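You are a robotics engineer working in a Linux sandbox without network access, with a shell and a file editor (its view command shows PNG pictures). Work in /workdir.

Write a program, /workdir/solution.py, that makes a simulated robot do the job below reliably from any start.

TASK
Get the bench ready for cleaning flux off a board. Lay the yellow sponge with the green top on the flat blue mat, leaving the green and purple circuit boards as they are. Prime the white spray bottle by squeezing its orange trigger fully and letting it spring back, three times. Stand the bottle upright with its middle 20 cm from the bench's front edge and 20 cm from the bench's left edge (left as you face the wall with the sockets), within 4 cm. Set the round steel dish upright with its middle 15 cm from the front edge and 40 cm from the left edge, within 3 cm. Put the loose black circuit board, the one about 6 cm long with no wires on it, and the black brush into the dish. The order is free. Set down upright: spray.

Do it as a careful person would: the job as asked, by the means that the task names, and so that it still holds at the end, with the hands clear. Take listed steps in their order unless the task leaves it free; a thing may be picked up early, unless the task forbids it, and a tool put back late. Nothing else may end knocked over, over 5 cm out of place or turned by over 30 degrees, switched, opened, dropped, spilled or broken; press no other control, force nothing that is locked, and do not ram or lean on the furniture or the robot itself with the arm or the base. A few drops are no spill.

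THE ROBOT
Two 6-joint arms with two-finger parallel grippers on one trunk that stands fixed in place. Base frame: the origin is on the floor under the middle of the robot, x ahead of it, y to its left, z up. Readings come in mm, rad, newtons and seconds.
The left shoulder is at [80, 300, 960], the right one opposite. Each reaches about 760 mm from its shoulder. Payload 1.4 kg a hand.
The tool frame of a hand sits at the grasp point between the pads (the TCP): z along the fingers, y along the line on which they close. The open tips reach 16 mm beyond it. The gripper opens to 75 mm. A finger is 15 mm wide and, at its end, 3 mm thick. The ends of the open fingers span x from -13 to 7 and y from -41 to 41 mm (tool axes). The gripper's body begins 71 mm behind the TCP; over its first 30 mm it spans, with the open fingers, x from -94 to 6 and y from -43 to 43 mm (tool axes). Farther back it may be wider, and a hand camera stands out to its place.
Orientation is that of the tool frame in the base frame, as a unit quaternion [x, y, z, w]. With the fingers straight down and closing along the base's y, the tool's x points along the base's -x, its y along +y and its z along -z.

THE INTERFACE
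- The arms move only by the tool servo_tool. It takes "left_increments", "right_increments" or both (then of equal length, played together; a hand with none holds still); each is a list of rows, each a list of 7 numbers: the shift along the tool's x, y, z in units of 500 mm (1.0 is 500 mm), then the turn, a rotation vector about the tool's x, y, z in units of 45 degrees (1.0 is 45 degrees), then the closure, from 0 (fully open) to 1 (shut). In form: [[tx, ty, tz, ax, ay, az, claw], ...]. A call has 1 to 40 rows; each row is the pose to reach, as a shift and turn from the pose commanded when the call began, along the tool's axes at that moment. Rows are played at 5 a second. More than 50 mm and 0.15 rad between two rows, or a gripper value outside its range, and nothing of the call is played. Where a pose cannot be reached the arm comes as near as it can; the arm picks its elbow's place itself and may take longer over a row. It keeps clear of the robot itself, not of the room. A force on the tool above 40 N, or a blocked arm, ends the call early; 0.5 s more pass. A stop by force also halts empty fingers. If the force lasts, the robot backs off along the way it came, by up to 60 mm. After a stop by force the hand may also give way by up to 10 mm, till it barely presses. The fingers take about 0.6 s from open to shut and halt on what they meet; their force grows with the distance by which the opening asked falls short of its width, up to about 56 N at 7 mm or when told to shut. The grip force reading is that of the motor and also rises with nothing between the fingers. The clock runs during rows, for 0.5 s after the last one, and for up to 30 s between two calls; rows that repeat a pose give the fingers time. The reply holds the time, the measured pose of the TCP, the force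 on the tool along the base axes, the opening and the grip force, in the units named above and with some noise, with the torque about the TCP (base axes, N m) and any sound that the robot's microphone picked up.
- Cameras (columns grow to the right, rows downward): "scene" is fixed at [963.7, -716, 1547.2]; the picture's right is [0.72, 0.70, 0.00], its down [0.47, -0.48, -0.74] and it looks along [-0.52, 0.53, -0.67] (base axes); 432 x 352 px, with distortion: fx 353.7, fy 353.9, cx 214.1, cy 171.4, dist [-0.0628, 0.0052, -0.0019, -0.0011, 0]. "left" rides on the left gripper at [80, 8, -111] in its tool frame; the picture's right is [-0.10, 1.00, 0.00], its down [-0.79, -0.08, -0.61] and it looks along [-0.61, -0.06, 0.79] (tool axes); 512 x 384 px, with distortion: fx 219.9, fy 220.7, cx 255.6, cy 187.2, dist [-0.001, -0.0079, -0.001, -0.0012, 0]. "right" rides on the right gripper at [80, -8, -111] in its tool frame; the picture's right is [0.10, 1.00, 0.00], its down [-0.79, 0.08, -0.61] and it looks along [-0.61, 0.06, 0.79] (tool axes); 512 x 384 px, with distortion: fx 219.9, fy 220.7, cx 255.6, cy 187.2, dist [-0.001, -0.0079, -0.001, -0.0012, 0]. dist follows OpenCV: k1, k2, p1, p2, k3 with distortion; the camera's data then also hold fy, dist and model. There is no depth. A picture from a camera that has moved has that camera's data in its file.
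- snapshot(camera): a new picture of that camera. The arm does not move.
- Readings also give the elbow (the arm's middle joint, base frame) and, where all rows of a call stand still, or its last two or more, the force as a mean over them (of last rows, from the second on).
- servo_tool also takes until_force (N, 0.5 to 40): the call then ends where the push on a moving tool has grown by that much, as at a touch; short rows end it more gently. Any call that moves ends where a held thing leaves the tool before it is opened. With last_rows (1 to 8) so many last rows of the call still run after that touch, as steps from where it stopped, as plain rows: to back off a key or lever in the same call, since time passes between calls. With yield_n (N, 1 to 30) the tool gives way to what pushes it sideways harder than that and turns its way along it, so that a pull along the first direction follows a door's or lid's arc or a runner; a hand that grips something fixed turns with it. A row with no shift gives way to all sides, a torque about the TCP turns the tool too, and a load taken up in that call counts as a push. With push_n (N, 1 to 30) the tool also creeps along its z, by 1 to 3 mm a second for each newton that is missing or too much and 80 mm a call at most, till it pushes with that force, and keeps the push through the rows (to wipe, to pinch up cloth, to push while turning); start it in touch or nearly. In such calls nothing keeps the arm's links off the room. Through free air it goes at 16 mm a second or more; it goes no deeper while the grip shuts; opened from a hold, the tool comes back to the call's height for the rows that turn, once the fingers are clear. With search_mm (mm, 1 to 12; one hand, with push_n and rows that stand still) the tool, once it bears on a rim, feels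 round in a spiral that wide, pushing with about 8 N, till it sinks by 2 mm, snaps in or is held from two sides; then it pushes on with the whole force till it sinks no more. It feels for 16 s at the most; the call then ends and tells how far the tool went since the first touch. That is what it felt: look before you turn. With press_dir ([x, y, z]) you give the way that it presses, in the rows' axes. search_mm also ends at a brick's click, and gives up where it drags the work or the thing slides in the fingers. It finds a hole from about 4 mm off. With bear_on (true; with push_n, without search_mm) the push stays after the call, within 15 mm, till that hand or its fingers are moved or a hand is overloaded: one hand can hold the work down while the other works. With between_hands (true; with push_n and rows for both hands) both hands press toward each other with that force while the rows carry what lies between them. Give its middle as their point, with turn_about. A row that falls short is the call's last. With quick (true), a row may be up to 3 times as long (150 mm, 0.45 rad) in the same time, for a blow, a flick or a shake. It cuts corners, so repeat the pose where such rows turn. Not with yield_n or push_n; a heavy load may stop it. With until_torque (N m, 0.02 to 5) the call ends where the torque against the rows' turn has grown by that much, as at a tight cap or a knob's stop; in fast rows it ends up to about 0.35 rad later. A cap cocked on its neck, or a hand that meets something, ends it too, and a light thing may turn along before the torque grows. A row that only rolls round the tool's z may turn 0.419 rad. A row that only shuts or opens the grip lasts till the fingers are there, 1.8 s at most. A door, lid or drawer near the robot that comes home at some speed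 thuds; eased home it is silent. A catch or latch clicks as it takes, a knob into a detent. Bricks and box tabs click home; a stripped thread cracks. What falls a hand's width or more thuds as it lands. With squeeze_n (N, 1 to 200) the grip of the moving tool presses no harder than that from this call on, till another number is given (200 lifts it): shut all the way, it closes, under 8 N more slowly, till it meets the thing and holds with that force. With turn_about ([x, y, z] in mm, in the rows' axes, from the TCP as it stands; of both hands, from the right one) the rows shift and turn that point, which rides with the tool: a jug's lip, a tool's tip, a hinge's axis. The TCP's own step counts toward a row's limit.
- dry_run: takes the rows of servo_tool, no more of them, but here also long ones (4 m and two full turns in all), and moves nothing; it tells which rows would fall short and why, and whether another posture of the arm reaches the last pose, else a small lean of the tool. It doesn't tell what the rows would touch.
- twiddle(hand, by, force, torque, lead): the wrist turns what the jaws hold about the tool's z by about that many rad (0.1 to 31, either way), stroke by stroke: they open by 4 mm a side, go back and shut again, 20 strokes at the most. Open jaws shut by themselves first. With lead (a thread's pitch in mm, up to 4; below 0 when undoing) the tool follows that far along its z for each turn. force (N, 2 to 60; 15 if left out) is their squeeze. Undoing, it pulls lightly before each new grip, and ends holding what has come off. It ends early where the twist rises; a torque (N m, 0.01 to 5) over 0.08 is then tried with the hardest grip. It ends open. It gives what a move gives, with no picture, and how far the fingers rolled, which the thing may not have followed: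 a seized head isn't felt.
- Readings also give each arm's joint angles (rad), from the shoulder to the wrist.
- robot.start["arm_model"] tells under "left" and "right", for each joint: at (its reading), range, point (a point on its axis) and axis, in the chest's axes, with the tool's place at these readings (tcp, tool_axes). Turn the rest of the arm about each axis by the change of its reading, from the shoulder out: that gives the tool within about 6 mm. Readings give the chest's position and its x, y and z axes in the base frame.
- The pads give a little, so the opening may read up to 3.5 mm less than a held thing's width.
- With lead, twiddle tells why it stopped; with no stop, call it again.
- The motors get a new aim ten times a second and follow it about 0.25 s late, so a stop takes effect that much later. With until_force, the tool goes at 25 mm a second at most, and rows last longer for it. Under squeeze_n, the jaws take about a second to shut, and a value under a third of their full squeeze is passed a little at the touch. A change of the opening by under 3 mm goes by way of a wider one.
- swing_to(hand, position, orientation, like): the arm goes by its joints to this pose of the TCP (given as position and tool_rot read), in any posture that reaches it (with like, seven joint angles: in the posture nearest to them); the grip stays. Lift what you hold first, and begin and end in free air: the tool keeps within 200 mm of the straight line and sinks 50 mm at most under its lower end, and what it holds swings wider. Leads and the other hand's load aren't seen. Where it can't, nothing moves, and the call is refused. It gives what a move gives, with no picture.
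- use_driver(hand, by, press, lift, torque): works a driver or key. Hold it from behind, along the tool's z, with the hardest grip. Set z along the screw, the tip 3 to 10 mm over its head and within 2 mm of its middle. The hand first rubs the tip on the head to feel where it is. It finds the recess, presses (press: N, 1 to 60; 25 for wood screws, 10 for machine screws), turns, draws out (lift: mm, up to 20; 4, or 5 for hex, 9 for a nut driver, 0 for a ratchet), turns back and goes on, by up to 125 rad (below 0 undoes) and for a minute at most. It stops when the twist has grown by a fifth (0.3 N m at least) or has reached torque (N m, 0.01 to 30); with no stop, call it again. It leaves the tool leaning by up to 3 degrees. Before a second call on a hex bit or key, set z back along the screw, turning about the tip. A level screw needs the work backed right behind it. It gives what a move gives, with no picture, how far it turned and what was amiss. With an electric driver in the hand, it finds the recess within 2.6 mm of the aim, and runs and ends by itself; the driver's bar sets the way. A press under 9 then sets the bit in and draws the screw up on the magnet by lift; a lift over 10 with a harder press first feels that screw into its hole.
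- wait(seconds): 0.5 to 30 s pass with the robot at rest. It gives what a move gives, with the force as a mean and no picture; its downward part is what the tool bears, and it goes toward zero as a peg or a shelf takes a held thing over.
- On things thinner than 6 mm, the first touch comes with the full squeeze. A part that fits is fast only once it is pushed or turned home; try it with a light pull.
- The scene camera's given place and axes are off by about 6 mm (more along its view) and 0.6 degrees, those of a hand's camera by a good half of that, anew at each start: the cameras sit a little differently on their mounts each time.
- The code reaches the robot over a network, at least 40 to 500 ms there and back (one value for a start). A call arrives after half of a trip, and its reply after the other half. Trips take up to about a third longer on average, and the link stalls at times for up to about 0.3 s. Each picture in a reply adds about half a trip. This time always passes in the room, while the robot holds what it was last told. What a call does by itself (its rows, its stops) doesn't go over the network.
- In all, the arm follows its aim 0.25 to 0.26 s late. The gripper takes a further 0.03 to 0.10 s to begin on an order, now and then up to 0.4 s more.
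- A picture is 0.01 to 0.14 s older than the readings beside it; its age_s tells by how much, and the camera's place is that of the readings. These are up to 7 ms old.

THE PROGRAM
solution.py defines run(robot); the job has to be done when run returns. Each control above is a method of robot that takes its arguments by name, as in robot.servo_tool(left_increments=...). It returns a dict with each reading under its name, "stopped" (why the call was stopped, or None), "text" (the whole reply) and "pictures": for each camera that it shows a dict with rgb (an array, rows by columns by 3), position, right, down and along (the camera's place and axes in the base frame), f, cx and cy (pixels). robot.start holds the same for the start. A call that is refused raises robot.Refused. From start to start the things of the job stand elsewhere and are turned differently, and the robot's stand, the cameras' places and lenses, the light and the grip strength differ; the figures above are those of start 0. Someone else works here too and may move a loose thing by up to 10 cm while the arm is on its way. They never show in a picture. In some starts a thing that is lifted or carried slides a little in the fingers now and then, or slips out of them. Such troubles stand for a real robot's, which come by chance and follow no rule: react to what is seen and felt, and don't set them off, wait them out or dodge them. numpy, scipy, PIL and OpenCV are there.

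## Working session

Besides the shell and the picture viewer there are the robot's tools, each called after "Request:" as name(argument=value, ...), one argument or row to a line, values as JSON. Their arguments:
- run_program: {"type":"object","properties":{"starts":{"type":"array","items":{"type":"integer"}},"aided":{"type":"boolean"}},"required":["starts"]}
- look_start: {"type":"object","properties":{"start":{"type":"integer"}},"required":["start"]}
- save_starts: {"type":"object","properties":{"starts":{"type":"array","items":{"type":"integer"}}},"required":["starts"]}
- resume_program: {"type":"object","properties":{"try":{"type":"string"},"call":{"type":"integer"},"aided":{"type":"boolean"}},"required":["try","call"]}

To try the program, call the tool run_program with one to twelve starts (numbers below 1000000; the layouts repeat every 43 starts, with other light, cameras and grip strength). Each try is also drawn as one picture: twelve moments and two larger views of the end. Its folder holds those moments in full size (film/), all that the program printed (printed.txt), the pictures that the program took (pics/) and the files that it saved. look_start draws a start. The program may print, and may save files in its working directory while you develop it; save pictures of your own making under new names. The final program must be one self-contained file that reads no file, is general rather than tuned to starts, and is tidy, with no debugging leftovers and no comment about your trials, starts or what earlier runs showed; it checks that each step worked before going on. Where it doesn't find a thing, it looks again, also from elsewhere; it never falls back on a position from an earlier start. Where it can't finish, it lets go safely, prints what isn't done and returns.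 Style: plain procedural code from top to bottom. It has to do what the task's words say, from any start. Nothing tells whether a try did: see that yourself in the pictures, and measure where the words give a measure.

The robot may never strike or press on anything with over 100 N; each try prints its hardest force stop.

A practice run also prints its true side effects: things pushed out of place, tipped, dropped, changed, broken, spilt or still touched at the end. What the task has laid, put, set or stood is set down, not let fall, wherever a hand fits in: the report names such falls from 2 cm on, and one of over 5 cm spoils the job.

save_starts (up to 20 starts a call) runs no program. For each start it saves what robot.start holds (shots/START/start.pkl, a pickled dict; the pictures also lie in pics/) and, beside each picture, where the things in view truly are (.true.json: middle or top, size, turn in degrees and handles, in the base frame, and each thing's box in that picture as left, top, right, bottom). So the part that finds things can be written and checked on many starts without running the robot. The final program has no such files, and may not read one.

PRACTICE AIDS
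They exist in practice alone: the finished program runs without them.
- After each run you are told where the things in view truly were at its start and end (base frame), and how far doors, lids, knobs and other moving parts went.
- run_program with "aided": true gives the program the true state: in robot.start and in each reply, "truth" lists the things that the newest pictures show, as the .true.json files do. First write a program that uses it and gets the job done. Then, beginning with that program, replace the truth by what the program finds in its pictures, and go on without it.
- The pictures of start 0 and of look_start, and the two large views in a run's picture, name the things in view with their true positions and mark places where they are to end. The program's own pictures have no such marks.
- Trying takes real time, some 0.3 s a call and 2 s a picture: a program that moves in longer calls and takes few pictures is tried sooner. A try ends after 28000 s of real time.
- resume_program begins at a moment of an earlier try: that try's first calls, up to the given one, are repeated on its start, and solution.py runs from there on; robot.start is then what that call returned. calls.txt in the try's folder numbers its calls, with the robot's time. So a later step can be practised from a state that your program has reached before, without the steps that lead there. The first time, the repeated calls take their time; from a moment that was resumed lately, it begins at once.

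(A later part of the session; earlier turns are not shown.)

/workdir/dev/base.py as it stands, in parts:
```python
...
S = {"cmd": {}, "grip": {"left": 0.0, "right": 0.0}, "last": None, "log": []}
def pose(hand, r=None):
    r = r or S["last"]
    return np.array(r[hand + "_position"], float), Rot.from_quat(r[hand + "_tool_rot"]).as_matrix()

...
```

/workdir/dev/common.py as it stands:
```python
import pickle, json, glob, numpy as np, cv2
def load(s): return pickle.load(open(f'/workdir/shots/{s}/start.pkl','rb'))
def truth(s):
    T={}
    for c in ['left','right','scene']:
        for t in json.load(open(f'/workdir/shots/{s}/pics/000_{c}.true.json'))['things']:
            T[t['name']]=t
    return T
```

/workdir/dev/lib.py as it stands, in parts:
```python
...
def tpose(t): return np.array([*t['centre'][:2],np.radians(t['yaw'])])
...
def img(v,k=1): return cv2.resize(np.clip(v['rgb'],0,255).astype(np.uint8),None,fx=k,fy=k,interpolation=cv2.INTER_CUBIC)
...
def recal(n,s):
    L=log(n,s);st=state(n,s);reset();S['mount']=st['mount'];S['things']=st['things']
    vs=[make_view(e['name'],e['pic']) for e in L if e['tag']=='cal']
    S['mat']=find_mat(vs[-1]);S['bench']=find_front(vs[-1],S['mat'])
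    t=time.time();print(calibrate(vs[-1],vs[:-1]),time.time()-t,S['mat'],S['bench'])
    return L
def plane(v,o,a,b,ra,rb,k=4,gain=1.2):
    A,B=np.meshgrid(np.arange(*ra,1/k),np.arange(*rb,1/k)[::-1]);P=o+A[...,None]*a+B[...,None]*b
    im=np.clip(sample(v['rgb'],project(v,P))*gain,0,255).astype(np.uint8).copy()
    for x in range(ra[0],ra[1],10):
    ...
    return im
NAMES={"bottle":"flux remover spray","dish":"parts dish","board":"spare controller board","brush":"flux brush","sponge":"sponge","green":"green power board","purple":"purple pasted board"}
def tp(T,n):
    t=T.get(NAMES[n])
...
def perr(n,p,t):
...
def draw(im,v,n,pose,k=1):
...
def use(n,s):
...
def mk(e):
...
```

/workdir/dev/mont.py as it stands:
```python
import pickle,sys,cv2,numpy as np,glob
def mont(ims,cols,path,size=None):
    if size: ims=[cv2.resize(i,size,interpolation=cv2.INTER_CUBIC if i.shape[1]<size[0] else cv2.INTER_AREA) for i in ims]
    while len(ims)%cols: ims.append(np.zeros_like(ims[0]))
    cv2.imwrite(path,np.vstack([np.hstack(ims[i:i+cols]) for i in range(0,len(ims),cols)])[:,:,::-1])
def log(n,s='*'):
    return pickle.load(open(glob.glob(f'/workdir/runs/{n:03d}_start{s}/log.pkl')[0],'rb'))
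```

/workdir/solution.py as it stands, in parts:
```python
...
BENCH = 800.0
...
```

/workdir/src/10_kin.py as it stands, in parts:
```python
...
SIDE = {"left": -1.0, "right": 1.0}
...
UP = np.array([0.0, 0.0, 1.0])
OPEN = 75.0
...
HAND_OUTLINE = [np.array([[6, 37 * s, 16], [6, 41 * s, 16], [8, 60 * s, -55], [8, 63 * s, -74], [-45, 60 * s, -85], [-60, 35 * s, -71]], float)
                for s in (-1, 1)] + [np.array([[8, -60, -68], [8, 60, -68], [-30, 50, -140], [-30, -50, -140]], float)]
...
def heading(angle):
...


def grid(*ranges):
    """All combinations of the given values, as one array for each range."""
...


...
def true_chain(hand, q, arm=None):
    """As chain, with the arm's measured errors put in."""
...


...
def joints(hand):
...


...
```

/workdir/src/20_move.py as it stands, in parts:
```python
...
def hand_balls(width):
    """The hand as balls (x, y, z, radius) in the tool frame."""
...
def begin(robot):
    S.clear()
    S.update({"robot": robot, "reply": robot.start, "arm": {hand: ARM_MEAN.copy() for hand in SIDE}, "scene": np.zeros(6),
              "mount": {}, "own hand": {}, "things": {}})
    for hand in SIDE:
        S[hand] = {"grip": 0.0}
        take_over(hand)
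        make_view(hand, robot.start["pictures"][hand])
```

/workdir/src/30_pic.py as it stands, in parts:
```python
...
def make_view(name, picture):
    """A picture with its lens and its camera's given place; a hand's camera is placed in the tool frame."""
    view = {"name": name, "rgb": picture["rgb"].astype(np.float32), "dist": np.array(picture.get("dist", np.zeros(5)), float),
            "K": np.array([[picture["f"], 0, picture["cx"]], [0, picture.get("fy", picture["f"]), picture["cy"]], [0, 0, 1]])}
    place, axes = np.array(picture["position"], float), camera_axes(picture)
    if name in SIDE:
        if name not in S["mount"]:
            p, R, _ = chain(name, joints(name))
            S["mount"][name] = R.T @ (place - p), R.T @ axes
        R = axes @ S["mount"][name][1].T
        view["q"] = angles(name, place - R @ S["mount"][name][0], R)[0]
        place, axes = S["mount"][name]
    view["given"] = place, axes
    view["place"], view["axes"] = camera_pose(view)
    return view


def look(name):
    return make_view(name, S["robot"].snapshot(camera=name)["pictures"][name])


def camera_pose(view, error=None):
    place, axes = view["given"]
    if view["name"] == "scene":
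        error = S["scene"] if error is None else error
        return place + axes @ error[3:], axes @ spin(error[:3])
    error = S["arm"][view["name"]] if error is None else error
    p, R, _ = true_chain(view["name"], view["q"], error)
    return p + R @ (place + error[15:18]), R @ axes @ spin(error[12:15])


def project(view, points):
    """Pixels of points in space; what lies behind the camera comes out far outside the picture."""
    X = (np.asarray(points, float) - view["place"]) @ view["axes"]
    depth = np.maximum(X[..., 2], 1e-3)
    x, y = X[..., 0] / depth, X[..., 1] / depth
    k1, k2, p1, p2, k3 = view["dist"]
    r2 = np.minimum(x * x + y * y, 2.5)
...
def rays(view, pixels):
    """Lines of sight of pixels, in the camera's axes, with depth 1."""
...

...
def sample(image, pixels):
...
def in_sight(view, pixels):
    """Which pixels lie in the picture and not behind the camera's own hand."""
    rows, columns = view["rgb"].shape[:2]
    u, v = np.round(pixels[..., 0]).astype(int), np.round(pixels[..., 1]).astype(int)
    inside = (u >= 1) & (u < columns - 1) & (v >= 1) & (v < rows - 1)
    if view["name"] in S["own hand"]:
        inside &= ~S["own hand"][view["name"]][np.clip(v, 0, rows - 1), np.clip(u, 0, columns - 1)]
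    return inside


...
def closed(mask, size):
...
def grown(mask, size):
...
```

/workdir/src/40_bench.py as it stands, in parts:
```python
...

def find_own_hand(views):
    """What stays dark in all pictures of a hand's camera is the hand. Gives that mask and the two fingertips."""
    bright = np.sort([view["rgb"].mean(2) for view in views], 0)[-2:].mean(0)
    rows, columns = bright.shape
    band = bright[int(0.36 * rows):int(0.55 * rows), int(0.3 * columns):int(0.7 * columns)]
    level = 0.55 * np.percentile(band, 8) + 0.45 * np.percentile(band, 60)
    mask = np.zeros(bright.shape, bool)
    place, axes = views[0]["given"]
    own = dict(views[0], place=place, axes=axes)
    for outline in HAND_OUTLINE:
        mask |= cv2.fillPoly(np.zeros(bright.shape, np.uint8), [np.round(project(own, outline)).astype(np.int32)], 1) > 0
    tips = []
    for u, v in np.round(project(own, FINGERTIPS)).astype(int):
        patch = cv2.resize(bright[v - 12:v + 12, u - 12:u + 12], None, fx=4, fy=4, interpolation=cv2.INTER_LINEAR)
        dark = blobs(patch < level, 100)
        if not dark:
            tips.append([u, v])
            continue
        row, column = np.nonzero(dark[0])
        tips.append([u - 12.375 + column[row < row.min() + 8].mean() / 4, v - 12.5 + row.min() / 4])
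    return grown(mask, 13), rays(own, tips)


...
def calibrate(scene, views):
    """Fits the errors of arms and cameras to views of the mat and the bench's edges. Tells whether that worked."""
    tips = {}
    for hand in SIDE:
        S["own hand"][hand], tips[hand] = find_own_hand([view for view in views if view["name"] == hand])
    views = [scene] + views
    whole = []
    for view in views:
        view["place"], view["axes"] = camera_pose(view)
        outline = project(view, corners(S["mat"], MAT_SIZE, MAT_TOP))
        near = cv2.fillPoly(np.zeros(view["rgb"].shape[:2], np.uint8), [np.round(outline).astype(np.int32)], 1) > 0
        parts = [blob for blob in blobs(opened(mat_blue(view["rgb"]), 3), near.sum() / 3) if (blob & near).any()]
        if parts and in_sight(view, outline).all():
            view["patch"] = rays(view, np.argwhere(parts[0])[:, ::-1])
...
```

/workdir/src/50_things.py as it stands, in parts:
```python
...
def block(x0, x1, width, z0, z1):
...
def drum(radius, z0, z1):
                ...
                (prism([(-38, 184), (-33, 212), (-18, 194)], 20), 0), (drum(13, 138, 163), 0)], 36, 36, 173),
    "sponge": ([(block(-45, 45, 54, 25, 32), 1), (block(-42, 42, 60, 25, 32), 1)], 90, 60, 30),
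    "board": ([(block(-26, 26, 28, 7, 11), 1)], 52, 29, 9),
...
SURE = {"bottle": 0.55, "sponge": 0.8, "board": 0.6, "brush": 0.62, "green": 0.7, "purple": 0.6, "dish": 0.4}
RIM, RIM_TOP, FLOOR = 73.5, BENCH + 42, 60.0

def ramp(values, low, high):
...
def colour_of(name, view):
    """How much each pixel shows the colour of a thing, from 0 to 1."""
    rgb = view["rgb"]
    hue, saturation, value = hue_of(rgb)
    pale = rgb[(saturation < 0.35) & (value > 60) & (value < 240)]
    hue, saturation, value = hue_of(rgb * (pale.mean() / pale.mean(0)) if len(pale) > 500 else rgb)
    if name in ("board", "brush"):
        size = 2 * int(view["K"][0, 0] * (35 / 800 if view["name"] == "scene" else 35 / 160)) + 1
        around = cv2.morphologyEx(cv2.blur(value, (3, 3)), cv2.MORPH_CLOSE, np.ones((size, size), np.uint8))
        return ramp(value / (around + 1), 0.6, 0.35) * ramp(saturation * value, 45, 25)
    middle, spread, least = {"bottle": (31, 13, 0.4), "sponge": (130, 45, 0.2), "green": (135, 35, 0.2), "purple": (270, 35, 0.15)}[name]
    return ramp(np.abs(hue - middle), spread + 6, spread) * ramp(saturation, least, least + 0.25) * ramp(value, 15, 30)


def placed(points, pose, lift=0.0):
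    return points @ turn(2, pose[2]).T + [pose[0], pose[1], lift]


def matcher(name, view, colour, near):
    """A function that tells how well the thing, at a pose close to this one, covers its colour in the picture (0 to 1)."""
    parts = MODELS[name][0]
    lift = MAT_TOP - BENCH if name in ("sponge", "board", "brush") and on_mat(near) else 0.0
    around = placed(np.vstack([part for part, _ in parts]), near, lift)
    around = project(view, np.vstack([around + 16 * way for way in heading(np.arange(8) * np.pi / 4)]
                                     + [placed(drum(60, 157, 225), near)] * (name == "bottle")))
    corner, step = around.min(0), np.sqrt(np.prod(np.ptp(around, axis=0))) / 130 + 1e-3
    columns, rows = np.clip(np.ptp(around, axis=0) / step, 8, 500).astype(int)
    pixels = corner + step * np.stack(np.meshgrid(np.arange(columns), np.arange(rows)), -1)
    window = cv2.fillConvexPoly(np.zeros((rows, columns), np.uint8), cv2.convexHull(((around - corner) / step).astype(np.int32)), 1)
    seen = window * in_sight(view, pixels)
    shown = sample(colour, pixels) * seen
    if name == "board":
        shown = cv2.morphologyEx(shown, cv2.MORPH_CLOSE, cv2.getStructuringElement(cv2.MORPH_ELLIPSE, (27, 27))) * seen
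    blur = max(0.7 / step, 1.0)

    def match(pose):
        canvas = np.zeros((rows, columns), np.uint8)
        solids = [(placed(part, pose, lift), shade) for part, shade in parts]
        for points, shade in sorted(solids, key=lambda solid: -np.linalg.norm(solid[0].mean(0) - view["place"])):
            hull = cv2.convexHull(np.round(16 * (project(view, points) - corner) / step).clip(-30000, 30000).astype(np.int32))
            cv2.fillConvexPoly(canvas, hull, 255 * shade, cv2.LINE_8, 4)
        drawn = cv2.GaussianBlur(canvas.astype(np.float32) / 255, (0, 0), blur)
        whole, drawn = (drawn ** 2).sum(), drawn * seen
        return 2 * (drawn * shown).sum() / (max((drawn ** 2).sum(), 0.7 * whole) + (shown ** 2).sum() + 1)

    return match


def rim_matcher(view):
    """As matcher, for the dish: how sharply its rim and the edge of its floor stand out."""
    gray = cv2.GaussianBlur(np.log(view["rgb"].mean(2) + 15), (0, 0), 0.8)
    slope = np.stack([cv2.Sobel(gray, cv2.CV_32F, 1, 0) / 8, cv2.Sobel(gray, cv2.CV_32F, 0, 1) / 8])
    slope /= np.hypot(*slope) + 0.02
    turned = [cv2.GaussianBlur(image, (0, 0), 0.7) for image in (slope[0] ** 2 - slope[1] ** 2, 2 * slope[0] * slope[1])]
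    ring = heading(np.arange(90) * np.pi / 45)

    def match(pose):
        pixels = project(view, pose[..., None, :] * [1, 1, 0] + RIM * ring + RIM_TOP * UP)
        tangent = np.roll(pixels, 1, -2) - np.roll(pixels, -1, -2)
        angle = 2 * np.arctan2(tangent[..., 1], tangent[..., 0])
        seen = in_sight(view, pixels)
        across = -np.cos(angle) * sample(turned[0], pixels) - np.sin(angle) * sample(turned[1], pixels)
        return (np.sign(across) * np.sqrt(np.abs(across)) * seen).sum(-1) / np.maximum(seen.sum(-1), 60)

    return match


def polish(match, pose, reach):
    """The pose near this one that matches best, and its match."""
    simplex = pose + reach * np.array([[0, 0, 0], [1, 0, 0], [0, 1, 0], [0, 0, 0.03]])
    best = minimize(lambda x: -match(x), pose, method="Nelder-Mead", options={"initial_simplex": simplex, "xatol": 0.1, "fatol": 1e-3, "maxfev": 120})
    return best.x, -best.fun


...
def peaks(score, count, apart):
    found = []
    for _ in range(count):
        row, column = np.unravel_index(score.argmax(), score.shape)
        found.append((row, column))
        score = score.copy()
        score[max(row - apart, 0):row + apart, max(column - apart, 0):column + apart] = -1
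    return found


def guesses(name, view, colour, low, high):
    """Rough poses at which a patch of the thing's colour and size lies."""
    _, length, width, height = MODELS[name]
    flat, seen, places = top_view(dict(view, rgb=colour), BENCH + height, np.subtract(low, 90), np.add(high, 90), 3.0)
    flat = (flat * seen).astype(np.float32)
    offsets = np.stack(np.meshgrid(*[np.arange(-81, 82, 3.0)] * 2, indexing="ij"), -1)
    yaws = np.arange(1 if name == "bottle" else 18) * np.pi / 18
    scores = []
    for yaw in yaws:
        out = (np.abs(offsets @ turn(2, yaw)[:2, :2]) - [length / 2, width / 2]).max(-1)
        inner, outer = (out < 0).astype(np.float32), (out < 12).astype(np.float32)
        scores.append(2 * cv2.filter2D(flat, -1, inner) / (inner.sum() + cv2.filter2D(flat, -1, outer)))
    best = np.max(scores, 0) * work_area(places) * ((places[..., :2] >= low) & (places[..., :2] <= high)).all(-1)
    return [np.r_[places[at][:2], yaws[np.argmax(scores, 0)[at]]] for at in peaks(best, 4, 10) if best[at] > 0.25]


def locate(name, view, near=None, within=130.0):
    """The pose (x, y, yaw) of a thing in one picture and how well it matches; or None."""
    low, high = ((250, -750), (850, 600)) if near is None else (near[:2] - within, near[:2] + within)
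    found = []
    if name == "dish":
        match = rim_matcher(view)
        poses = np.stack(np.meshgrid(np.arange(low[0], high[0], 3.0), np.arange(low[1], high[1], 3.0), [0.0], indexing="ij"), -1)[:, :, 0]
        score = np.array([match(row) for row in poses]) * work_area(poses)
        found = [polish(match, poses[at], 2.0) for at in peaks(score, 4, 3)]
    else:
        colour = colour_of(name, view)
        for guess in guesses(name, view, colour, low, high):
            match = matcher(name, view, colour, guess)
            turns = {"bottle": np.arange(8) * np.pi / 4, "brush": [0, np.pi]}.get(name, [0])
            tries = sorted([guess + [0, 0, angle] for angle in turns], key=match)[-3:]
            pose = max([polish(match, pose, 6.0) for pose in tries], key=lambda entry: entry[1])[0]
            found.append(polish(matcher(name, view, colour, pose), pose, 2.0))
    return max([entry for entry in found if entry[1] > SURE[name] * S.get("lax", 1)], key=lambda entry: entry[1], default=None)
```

View /workdir/dev/a.png

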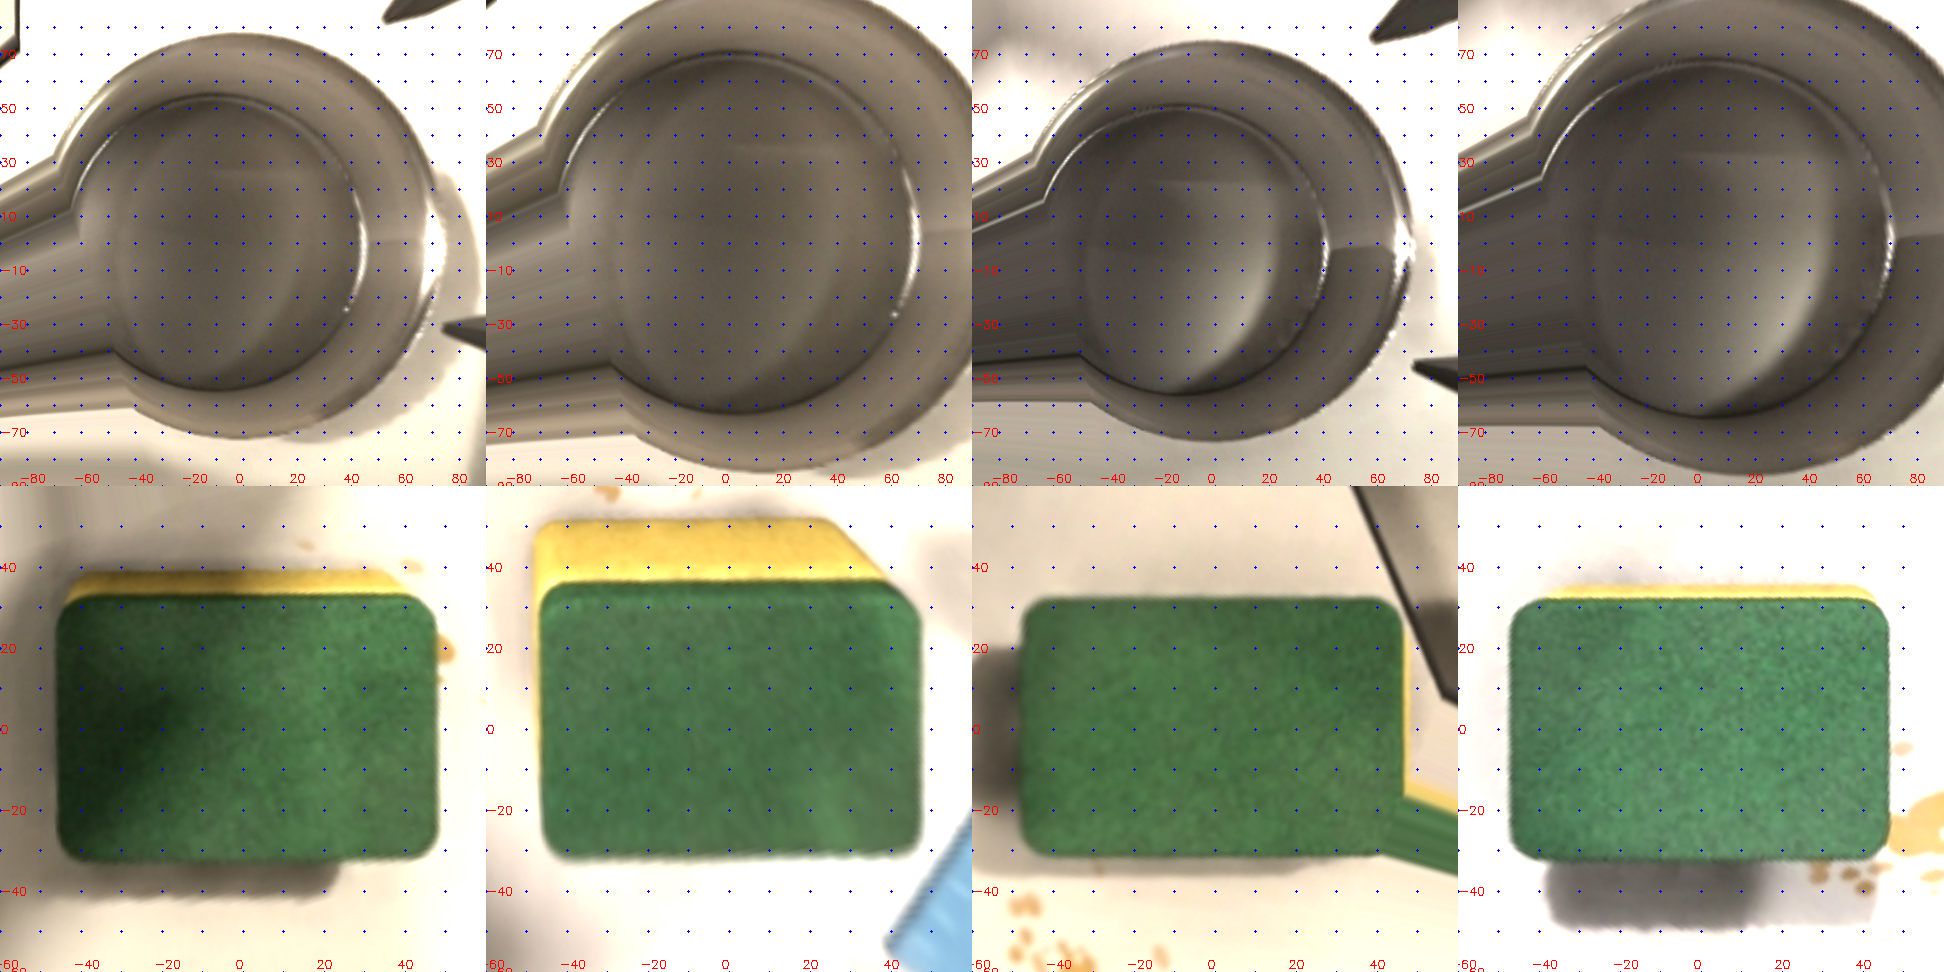

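```bash
cd /workdir; python3 - <<'E'
s=open('src/50_things.py').read()
s=s.replace('''"sponge": ([(block(-45, 45, 54, 25, 32), 1), (block(-42, 42, 60, 25, 32), 1)], 90, 60, 30),''','''"sponge": ([(block(-47, 47, 54, 25, 32), 1), (block(-42, 42, 64, 25, 32), 1)], 94, 64, 30),''')
s=s.replace('RIM, RIM_TOP, FLOOR = 73.5, BENCH + 42, 60.0','''RIM, RIM_TOP, FLOOR = 74.0, BENCH + 42, 68.0
HULLS = {"bottle": [drum(42, 0, 95), np.vstack([drum(42, 80, 95), drum(17, 140, 195)]), block(-40, 60, 24, 182, 226)], "dish": [drum(77, 0, 43)],
         "sponge": [block(-48, 48, 66, 0, 34)], "brush": [block(-70, 70, 14, 0, 20)], "board": [block(-27, 27, 30, 0, 13)],
         "green": [block(-37, 37, 50, 4, 8)], "purple": [block(-24, 24, 36, 4, 7)]}
# What may hide a thing, or be taken for it.
HIDDEN_BY = {"bottle": [], "purple": ["bottle"], "green": ["bottle"], "sponge": ["bottle", "green"], "dish": ["bottle"],
             "brush": ["bottle", "sponge", "dish"], "board": ["bottle", "green", "purple", "sponge", "dish", "brush"]}''')
s=s.replace('''    middle, spread, least = {"bottle": (31, 13, 0.4), "sponge": (130, 45, 0.2), "green": (135, 35, 0.2), "purple": (270, 35, 0.15)}[name]
    return ramp(np.abs(hue - middle), spread + 6, spread) * ramp(saturation, least, least + 0.25) * ramp(value, 15, 30)''','''    middle, spread, least = {"bottle": (31, 13, 0.4), "sponge": (130, 35, 0.15), "green": (135, 35, 0.15), "purple": (270, 35, 0.15)}[name]
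    return ramp(np.abs(hue - middle), spread + 6, spread) * ramp(saturation, least, 1.7 * least) * ramp(value, 10, 22)''')
s=s.replace('''def matcher(name''','''def without(view, names):
    """The view with these things marked as hiding what lies behind them."""
    covered = view["covered"].astype(np.uint8)
    for name in names:
        for hull in HULLS[name] if name in S["things"] else []:
            pixels = project(view, placed(hull, S["things"][name]))
            if np.abs(pixels).max() < 3000:
                cv2.fillConvexPoly(covered, cv2.convexHull(np.round(pixels).astype(np.int32)), 1)
    return dict(view, covered=covered > 0)


def matcher(name''')
s=s.replace('''    if name == "board":
        shown = cv2.morphologyEx(shown, cv2.MORPH_CLOSE, cv2.getStructuringElement(cv2.MORPH_ELLIPSE, (27, 27))) * seen
''','''    if name == "board":
        shown = filled(shown, 31) * seen
''')
s=s.replace('''def placed(''','''def filled(image, size):
    """The image with its gaps up to this size closed."""
    padded = np.pad(image.astype(np.float32), size)
    return cv2.morphologyEx(padded, cv2.MORPH_CLOSE, cv2.getStructuringElement(cv2.MORPH_ELLIPSE, (size, size)))[size:-size, size:-size]


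def speckled(view, pose):
    """How much a board's top shows bright parts among dark ones, from 0 to 1."""
    x, y = grid(np.linspace(-21, 21, 29), np.linspace(-9, 9, 13))
    gray = np.log(sample(view["rgb"], project(view, placed(np.c_[x, y, 0 * x + BENCH + 11], pose))).mean(-1) + 10)
    return ramp(np.percentile(gray, 90) - np.percentile(gray, 15), 0.2, 0.7)


def placed(''')
a=s.index('def rim_matcher');b=s.index('def polish')
s=s[:a]+'''def rim_matcher(view):
    """As matcher, for the dish: how sharply its rim and the edge of its floor stand out."""
    gray = cv2.GaussianBlur(np.log(view["rgb"].mean(2) + 15), (0, 0), 0.7)
    slope = np.stack([cv2.Sobel(gray, cv2.CV_32F, 1, 0) / 8, cv2.Sobel(gray, cv2.CV_32F, 0, 1) / 8])
    slope /= np.hypot(*slope) + 0.04
    turned = [cv2.GaussianBlur(image, (0, 0), 0.7) for image in (slope[0] ** 2 - slope[1] ** 2, 2 * slope[0] * slope[1])]
    ring = heading(np.arange(60) * np.pi / 30)

    def match(pose):
        total = 0.0
        for radius, z, weight in ((RIM, RIM_TOP, 0.65), (FLOOR, BENCH + 2, 0.35)):
            pixels = project(view, pose[..., None, :] * [1, 1, 0] + radius * ring + z * UP)
            tangent = np.roll(pixels, 1, -2) - np.roll(pixels, -1, -2)
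            angle = 2 * np.arctan2(tangent[..., 1], tangent[..., 0])
            seen = in_sight(view, pixels)
            across = -np.cos(angle) * sample(turned[0], pixels) - np.sin(angle) * sample(turned[1], pixels)
            total += weight * (np.sign(across) * np.sqrt(np.abs(across)) * seen).sum(-1) / np.maximum(seen.sum(-1), 40)
        return total

    return match


'''+s[b:]
s=s.replace('''    flat = (flat * seen).astype(np.float32)
''','''    flat = filled(flat * seen, 9 if name == "board" else 1)
''')
s=s.replace('peaks(best, 4, 10) if best[at] > 0.25]','peaks(best, 6, 10) if best[at] > max(0.25, 0.7 * best.max())]')
s=s.replace('''    found = []
    if name == "dish":''','''    view, found = without(view, HIDDEN_BY[name]), []
    if name == "dish":''')
s=s.replace('''            found.append(polish(matcher(name, view, colour, pose), pose, 2.0))
''','''            pose, score = polish(matcher(name, view, colour, pose), pose, 2.0)
            found.append((pose, score * (speckled(view, pose) if name == "board" else 1.0)))
''')
open('src/50_things.py','w').write(s)

s=open('src/30_pic.py').read()
s=s.replace('''    view["place"], view["axes"] = camera_pose(view)
    return view
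''','''    view["place"], view["axes"] = camera_pose(view)
    view["covered"] = robot_in(view)
    return view


def robot_in(view):
    """Which pixels show the robot's own arms and hands."""
    covered = np.zeros(view["rgb"].shape[:2], np.uint8)
    for hand in SIDE:
        p, R, arm = true_chain(hand, view["q"] if hand == view["name"] else joints(hand))
        balls = hand_balls(S["reply"][hand + "_grip_width"])
        points, radii = np.vstack([p + balls[:, :3] @ R.T, arm]), np.r_[balls[:, 3] + 4, np.full(len(arm), 40)]
        if hand == view["name"]:
            inward = np.array([0, (OPEN - S["reply"][hand + "_grip_width"]) / 2, 0])
            for outline, shift in zip(HAND_OUTLINE, (inward, -inward, 0)):
                cv2.fillPoly(covered, [np.round(project(view, p + (outline + shift) @ R.T)).astype(np.int32)], 1)
            covered = grown(covered, 13).astype(np.uint8)
            continue
        depths = (points - view["place"]) @ view["axes"][:, 2]
        for pixel, radius, depth in zip(np.round(project(view, points)).astype(int), radii, depths):
            if depth > radius:
                cv2.circle(covered, tuple(pixel.tolist()), int(view["K"][0, 0] * radius / depth) + 1, 1, -1)
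    return covered > 0
''')
s=s.replace('''    """Which pixels lie in the picture and not behind the camera's own hand."""''','''    """Which pixels lie in the picture and are not covered."""''')
s=s.replace('''    if view["name"] in S["own hand"]:
        inside &= ~S["own hand"][view["name"]][np.clip(v, 0, rows - 1), np.clip(u, 0, columns - 1)]
    return inside
''','''    return inside & ~view["covered"][np.clip(v, 0, rows - 1), np.clip(u, 0, columns - 1)]
''')
open('src/30_pic.py','w').write(s)
s=open('src/40_bench.py').read()
s=s.replace('def find_own_hand(views):\n    """What stays dark in all pictures of a hand\'s camera is the hand. Gives that mask and the two fingertips."""','def find_fingertips(views):\n    """Lines of sight to the two open fingertips, which stay dark in all pictures of a hand\'s camera."""')
s=s.replace('''    mask = np.zeros(bright.shape, bool)
''','')
s=s.replace('''    for outline in HAND_OUTLINE:
        mask |= cv2.fillPoly(np.zeros(bright.shape, np.uint8), [np.round(project(own, outline)).astype(np.int32)], 1) > 0
''','')
s=s.replace('    return grown(mask, 13), rays(own, tips)','    return rays(own, tips)')
s=s.replace('''    tips = {}
    for hand in SIDE:
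        S["own hand"][hand], tips[hand] = find_own_hand([view for view in views if view["name"] == hand])
''','''    tips = {hand: find_fingertips([view for view in views if view["name"] == hand]) for hand in SIDE}
''')
open('src/40_bench.py','w').write(s)
s=open('src/20_move.py').read()
s=s.replace('"mount": {}, "own hand": {}, "things": {}})','"mount": {}, "things": {}})')
open('src/20_move.py','w').write(s)
E
cd dev; cat > t2.py <<'E'
from lib import *
for s in [1,4,7,10,12,16,17,18,20,22,24,27]:
    L=use(7,s);T=truth(s);S['lax']=0.3;S['things']={}
    for e in L: T.update({t['name']:t for t in e['truth'] or []})
    off=np.r_[(S['mat']-tpose(T['blue heat-proof board']))[:2],0]
    v=mk(L[-1]);line=f'{s:2d} '
    for n in HIDDEN_BY:
        t0=time.time();r=locate(n,v,S['mat'] if n in('green','purple') else None,100 if n in ('green','purple') else 0);t=tp(T,n)
        if r: S['things'][n]=r[0]
        line+=f'| {n} '+('None' if r is None else (str(perr(n,r[0],t+off).round(0)) if t is not None else '?')+f' {r[1]:.2f}')
    print(line);line='   '
    for e in L:
        n=e['tag']
        if n in NAMES:
            r=locate(n,mk(e),S['things'][n]);t=tp(T,n)
            line+=f'| {n[:3]} '+('None' if r is None else str(perr(n,r[0],t+off).round(0))+f' {r[1]:.2f}')
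    print(line)
E
python3 t2.py | sed 's/\. / /g; s/\.\]/]/g; s/  */ /g'
```

```text
 1 | bottle [-3 2 -5] 0.93| purple [-0 1 2] 0.95| green [-0 1 1] 0.92| sponge [-4 4 -1] 0.97| dish [-1 1 0] 0.57| brush [-4 2 0] 0.98| board [-1 -0 1] 0.99
 | bot [-3 0 5] 0.94| bot [-3 3 1] 0.92| spo [ 0 -1 1] 0.99| spo [ 1 -2 1] 0.99| dis [-2 0 0] 0.66| dis [-1 1 0] 0.60| boa [-8 -1 -4] 0.91| boa [-5 -3 -4] 0.92| bru [-4 -2 -0] 0.86| bru [ -4 2 175] 0.84
 4 | bottle [-4 0 -5] 0.93| purple [-0 1 0] 0.95| green [-1 2 -0] 0.92| sponge [-0 2 -0] 0.95| dish [-2 -1 0] 0.58| brush [-3 -3 1] 0.92| board [-1 -3 -0] 0.98
 | bot [-1 1 6] 0.94| bot [-1 4 1] 0.93| spo [0 1 1] 0.99| spo [ 1 -0 1] 0.99| dis [-1 1 0] 0.63| dis [-1 1 0] 0.60| boa [-8 -2 -9] 0.91| boa [ -9 -8 -10] 0.92| bru [-2 -1 -0] 0.93| bru [ 2 -0 0] 0.95
 7 | bottle [-3 -1 3] 0.81| purple [-1 0 1] 0.94| green [-1 1 1] 0.88| sponge [-3 1 -0] 0.96| dish [-1 -0 0] 0.68| brush [-3 -2 0] 0.98| board [-2 -2 1] 0.94
 | bot [-1 -2 -6] 0.92| bot [-2 -2 4] 0.91| spo [-1 -0 1] 0.99| spo [0 0 0] 0.99| dis [-1 -2 0] 0.61| dis [-1 -1 0] 0.58| boa [-4 -3 -3] 0.93| boa [-3 -5 -3] 0.93| bru [ 0 -5 -1] 0.87| bru [ 1 -1 175] 0.86
10 | bottle [-3 1 -2] 0.92| purple [0 1 3] 0.94| green [ 0 1 -1] 0.92| sponge [-1 4 0] 0.97| dish [-4 3 0] 0.58| brush [-1 2 -1] 0.97| board [-1 -1 -1] 0.98
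 | bot [-1 1 4] 0.94| bot [-1 3 -0] 0.93| spo [ 1 1 -0] 0.99| spo [ 0 2 -0] 0.99| dis [1 1 0] 0.62| dis [-1 4 0] 0.61| boa [-3 -1 -0] 0.96| boa [-2 -1 -1] 0.95| bru [-0 -1 -0] 0.90| bru [-0 -0 -1] 0.86
12 | bottle [0 3 4] 0.77| purple [-1 1 2] 0.92| green [-1 1 0] 0.87| sponge [-2 2 -1] 0.96| dish [1 0 0] 0.69| brush [-3 0 -1] 0.98| board [ 0 -3 4] 0.87
 | bot [2 2 3] 0.94| bot [-1 2 1] 0.89| spo [-1 1 0] 0.99| spo [1 0 0] 0.99| dis [-1 -2 0] 0.68| dis [-1 -0 0] 0.64| boa [-3 -1 -2] 0.95| boa [-4 -2 -8] 0.92| bru [-3 0 -0] 0.85| bru [ 9 11 0] 0.87
16 | bottle [1 0 2] 0.92| purple [-1 1 5] 0.92| green [-0 2 -1] 0.92| sponge [-0 3 1] 0.97| dish [-1 4 0] 0.66| brush [-4 0 1] 0.91| board [-4 -0 -1] 0.97
 | bot [ 1 -2 -1] 0.89| bot [ 118 -129 -21] 0.33| spo [ 0 -2 0] 0.98| spo [ 1 -1 -0] 0.98| dis [ 0 -1 0] 0.70| dis [ 0 -1 0] 0.67| boa [-26 -2 -4] 0.91| boa [-13 -1 -4] 0.95| bru [ 0 5 170] 0.74| bru [ -0 -2 172] 0.78
17 | bottle [-5 4 -1] 0.89| purple [0 2 3] 0.90| green [-1 2 -0] 0.88| sponge [-2 4 2] 0.92| dish [-2 2 0] 0.54| brush [-2 -0 -1] 0.92| board [-1 -2 -1] 0.93
 | bot [-3 3 -1] 0.93| bot [ 0 4 -2] 0.93| spo [-0 0 0] 0.98| spo [-0 1 1] 0.98| dis [-0 -2 0] 0.57| dis [-1 -1 0] 0.62| boa [-9 -4 10] 0.89| boa [-18 -5 -7] 0.89| bru [-2 -3 0] 0.83| bru [-0 -2 1] 0.86
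18 | bottle [-1 4 -2] 0.89| purple [-0 -1 0] 0.93| green [-1 -1 -2] 0.90| sponge [-1 -1 0] 0.96| dish [-2 -1 0] 0.61| brush [-2 -0 1] 0.98| board [ 1 2 -1] 0.96
 | bot [1 1 0] 0.94| bot [-0 3 0] 0.91| spo [-1 1 1] 0.98| spo [1 1 1] 0.99| dis [2 0 0] 0.63| dis [2 1 0] 0.67| boa [-8 -2 22] 0.85| boa [-82 45 -8] 0.87| bru [ 1 -1 1] 0.98| bru [-1 -1 0] 0.97
20 | bottle [1 1 2] 0.85| purple [-1 -0 -1] 0.93| green [-1 0 0] 0.90| sponge [-6 -0 -0] 0.99| dish [-1 -1 0] 0.65| brush [-2 0 -2] 0.98| board [ 0 0 -3] 0.97
 | bot [-1 1 4] 0.92| bot [-3 1 -0] 0.91| spo [ 1 -2 0] 0.99| spo [ 2 -2 1] 0.99| dis [-0 -1 0] 0.66| dis [-1 1 0] 0.66| boa [-3 -0 -1] 0.92| boa [-1 -2 -2] 0.92| bru [ 2 0 -0] 0.93| bru [ 2 1 -1] 0.90
22 | bottle [-4 -4 4] 0.90| purple [ 0 2 -11] 0.90| green [ 0 0 -2] 0.90| sponge [1 0 1] 0.95| dish [ 1 -2 0] 0.66| brush [ 3 -4 -0] 0.92| board [-0 -2 1] 0.98
 | bot [-1 -3 -1] 0.90| bot [ 2 -4 -1] 0.95| spo [ 2 -3 1] 0.98| spo [ 6 -6 2] 0.99| dis [ 2 -2 0] 0.66| dis [ 4 -1 0] 0.60| boa [-1 -1 8] 0.92| boa [ 1 -4 10] 0.92| bru [ 8 -6 1] 0.87| bru [ 4 -4 1] 0.87
24 | bottle [ 1 -2 2] 0.91| purple [-0 1 -0] 0.93| green [-1 1 1] 0.92| sponge [-2 1 -0] 0.97| dish [ 2 -4 0] 0.60| brush [ 1 0 -0] 0.97| board [ 1 -2 0] 0.98
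 | bot [-0 -7 -1] 0.90| bot [ 0 -3 -4] 0.93| spo [ 0 -1 1] 0.99| spo [1 1 1] 0.99| dis [ 2 -2 0] 0.70| dis [ 2 -2 0] 0.66| boa [-1 -2 0] 0.98| boa [-25 -1 -15] 0.83| bru [ 2 -3 -178] 0.87| bru [ 1 -5 1] 0.82
27 | bottle [-3 2 2] 0.79| purple [-0 1 -6] 0.87| green [-2 0 -3] 0.85| sponge [0 0 1] 0.97| dish [-0 -3 0] 0.59| brush [-3 -2 1] 0.98| board [-2 -1 -3] 0.92
 | bot [-1 2 -1] 0.94| bot [-1 3 0] 0.90| spo [-1 -1 -0] 0.99| spo [-0 0 0] 0.99| dis [-2 -1 0] 0.62| dis [-2 -1 0] 0.63| boa [-6 -1 -6] 0.92| boa [-4 -6 -5] 0.95| bru [-5 -3 -0] 0.90| bru [ 1 1 179] 0.89
```

```bash
cd /workdir/dev; cat > t2.py <<'E'
from lib import *
ims=[]
for s,n,k in [(16,'board',0),(17,'board',1),(18,'board',1),(24,'board',1),(4,'board',1),(16,'brush',0),(12,'brush',1),(1,'brush',1)]:
    L=use(7,s);T=truth(s);S['lax']=0.3
    v=mk([e for e in L if e['tag']==n][k]);r=locate(n,v,S['things'][n]);im=img(v,2);draw(im,v,n,r[0],2)
    c=colour_of(n,v);cm=cv2.resize((np.dstack([c]*3)*255).astype(np.uint8),None,fx=2,fy=2,interpolation=cv2.INTER_NEAREST)
    u,w=np.round(project(v,np.r_[tp(T,n)[:2],810])*2).astype(int);u=np.clip(u,220,1024-220);w=np.clip(w,140,768-140)
    ims.append(np.vstack([im[w-140:w+140,u-220:u+220],cm[w-140:w+140,u-220:u+220]]))
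    val=v['rgb'].max(2)[w//2-60:w//2+60,u//2-80:u//2+80];print(s,np.percentile(val,[1,3,6,10,15,25,50,90]))
mont(ims,4,'a.png')
E
python3 t2.py
```

```text
16 [ 33.  47.  59.  85. 161. 170. 186. 215.]
17 [ 14.  32.  51.  81. 141. 170. 180. 234.]
18 [ 34.  62.  70.  77.  81.  87. 160. 229.]
24 [ 16.  28.  47.  73.  96. 128. 162. 201.]
4 [ 20.  34.  45.  66.  90. 140. 201. 243.]
16 [  3.   8.  26.  35.  46.  60. 145. 178.]
12 [ 26.  28.  30.  48.  70. 123. 130. 150.]
1 [ 20.  23.  25.  27.  47.  66. 128. 155.]
```

View /workdir/dev/a.png

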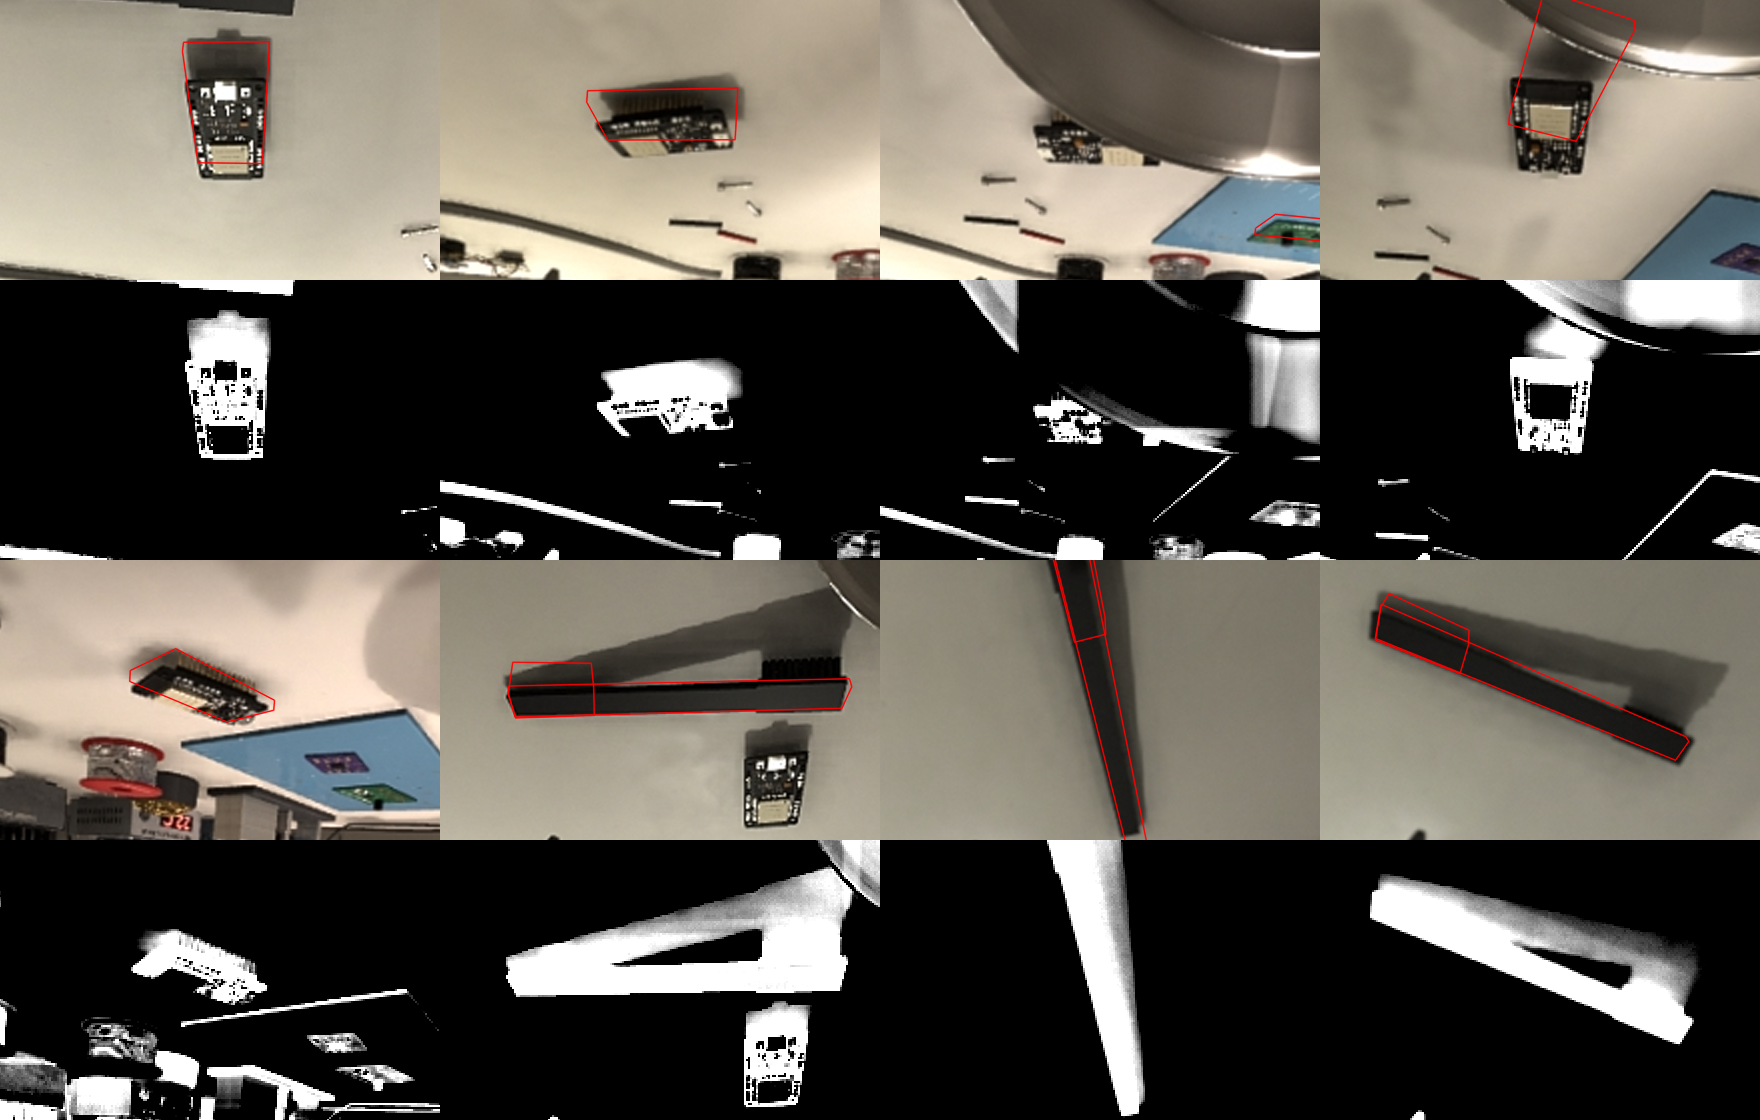

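```bash
cd /workdir; python3 - <<'E'
s=open('src/50_things.py').read()
s=s.replace('''        return ramp(value / (around + 1), 0.6, 0.35) * ramp(saturation * value, 45, 25)''','''        levels = (0.55, 0.33) if view["name"] == "scene" else (0.35, 0.26)
        return ramp(value / (around + 1), *levels) * ramp(saturation * value, 45, 25)''')
open('src/50_things.py','w').write(s)
E
cd dev; cat > t2.py <<'E'
from lib import *
ims=[]
for s in [1,4,7,10,12,16,17,18,20,22,24,27]:
    L=use(7,s);T=truth(s);S['lax']=0.3
    for e in L: T.update({t['name']:t for t in e['truth'] or []})
    off=np.r_[(S['mat']-tpose(T['blue heat-proof board']))[:2],0];line=f'{s} '
    for e in L:
        n=e['tag']
        if n in ('board','brush'):
            v=mk(e);r=locate(n,v,S['things'][n],50);t=tp(T,n)
            line+=f'| {n[:3]} '+('None' if r is None else str(perr(n,r[0],t+off).round(0))+f' {r[1]:.2f}')
            im=img(v,2)
            if r: draw(im,v,n,r[0],2)
            u,w=np.round(project(v,np.r_[tp(T,n)[:2],810])*2).astype(int);u=np.clip(u,160,1024-160);w=np.clip(w,110,768-110)
            if n=='board' : ims.append(im[w-110:w+110,u-160:u+160])
    print(line)
mont(ims,6,'a.png')
L=use(7,18);v=mk([e for e in L if e['tag']=='brush'][0]);r=locate('brush',v,S['things']['brush'],50)
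o=[plane(v,np.r_[r[0][:2],815],heading(r[0][2]),heading(r[0][2]+np.pi/2),(-80,80),(-30,30),5,2)]
L=recal(6,26);v=mk([e for e in L if e['tag']=='brush'][2]);r=locate('brush',v,S['things']['brush'],50);print(r)
o.append(plane(v,np.r_[r[0][:2],0],heading(r[0][2]),UP,(-80,80),(780,840),5,2))
L=recal(6,14);v=mk([e for e in L if e['tag']=='brush'][2]);r=locate('brush',v,S['things']['brush'],50);print(r)
o.append(plane(v,np.r_[r[0][:2],0],heading(r[0][2]),UP,(-80,80),(780,840),5,2))
L=use(7,16);v=mk([e for e in L if e['tag']=='brush'][0]);r=locate('brush',v,S['things']['brush'],50)
o.append(plane(v,np.r_[r[0][:2],0],heading(r[0][2]),UP,(-80,80),(780,840),5,2))
mont(o,2,'b.png')
E
python3 t2.py | sed 's/\. / /g; s/\.\]/]/g; s/  */ /g'
```

```text
1 | boa [-5 -1 0] 0.94| boa [-4 -3 0] 0.95| bru [-4 -2 -1] 0.95| bru [-2 -2 -0] 0.95
4 | boa [-5 -2 -0] 0.87| boa [-7 -3 -6] 0.86| bru [-0 -1 -0] 0.93| bru [2 0 0] 0.94
7 | boa [-2 -3 -1] 0.95| boa [-1 -4 2] 0.95| bru [ 1 -5 -1] 0.95| bru [ 2 -3 -1] 0.96
10 | boa [-1 -1 0] 0.97| boa [-1 -1 -2] 0.96| bru [-0 -1 -1] 0.95| bru [-0 0 -1] 0.95
12 | boa [-2 -1 -1] 0.96| boa [-1 -1 -3] 0.89| bru [-1 -1 -0] 0.97| bru [-0 -1 0] 0.97
16 | boa [-4 -1 -0] 0.98| boa [-10 -1 -1] 0.96| bru [-0 -2 -1] 0.84| bru [-1 -3 -3] 0.89
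17 | boa [-7 -3 -8] 0.90| boa [-14 -5 -12] 0.88| bru [ 1 -2 0] 0.91| bru [-0 -3 1] 0.97
18 | boa [-2 -1 5] 0.93| boa [ 4 -0 -29] 0.62| bru [-10 -2 0] 0.84| bru [ 2 -2 -0] 0.82
20 | boa [-2 0 1] 0.94| boa [-1 -0 -1] 0.96| bru [ 2 -0 -0] 0.96| bru [ 2 1 -1] 0.95
22 | boa [ 1 1 -0] 0.88| boa [ 3 -1 1] 0.87| bru [ 5 -4 1] 0.97| bru [ 4 -4 0] 0.93
24 | boa [ 0 -2 0] 0.90| boa [-4 -2 1] 0.91| bru [ 0 -0 0] 0.98| bru [ 2 -5 0] 0.94
27 | boa [-5 -1 -4] 0.95| boa [-2 -5 -1] 0.97| bru [-2 -3 -0] 0.97| bru [-3 -4 0] 0.98Traceback (most recent call last):
  File "/workdir/dev/t2.py", line 20, in <module>
    L=recal(6,26);v=mk([e for e in L if e['tag']=='brush'][2]);r=locate('brush',v,S['things']['brush'],50);print(r)
  File "/workdir/dev/lib.py", line 23, in recal
    vs=[make_view(e['name'],e['pic']) for e in L if e['tag']=='cal']
        ~~~~~~~~~^^^^^^^^^^^^^^^^^^^^
  File "/workdir/src/30_pic.py", line 23, in make_view
    view["covered"] = robot_in(view)
                      ~~~~~~~~^^^^^^
  File "/workdir/src/30_pic.py", line 32, in robot_in
    balls = hand_balls(S["reply"][hand + "_grip_width"])
                       ~^^^^^^^^^
KeyError: 'reply'
```

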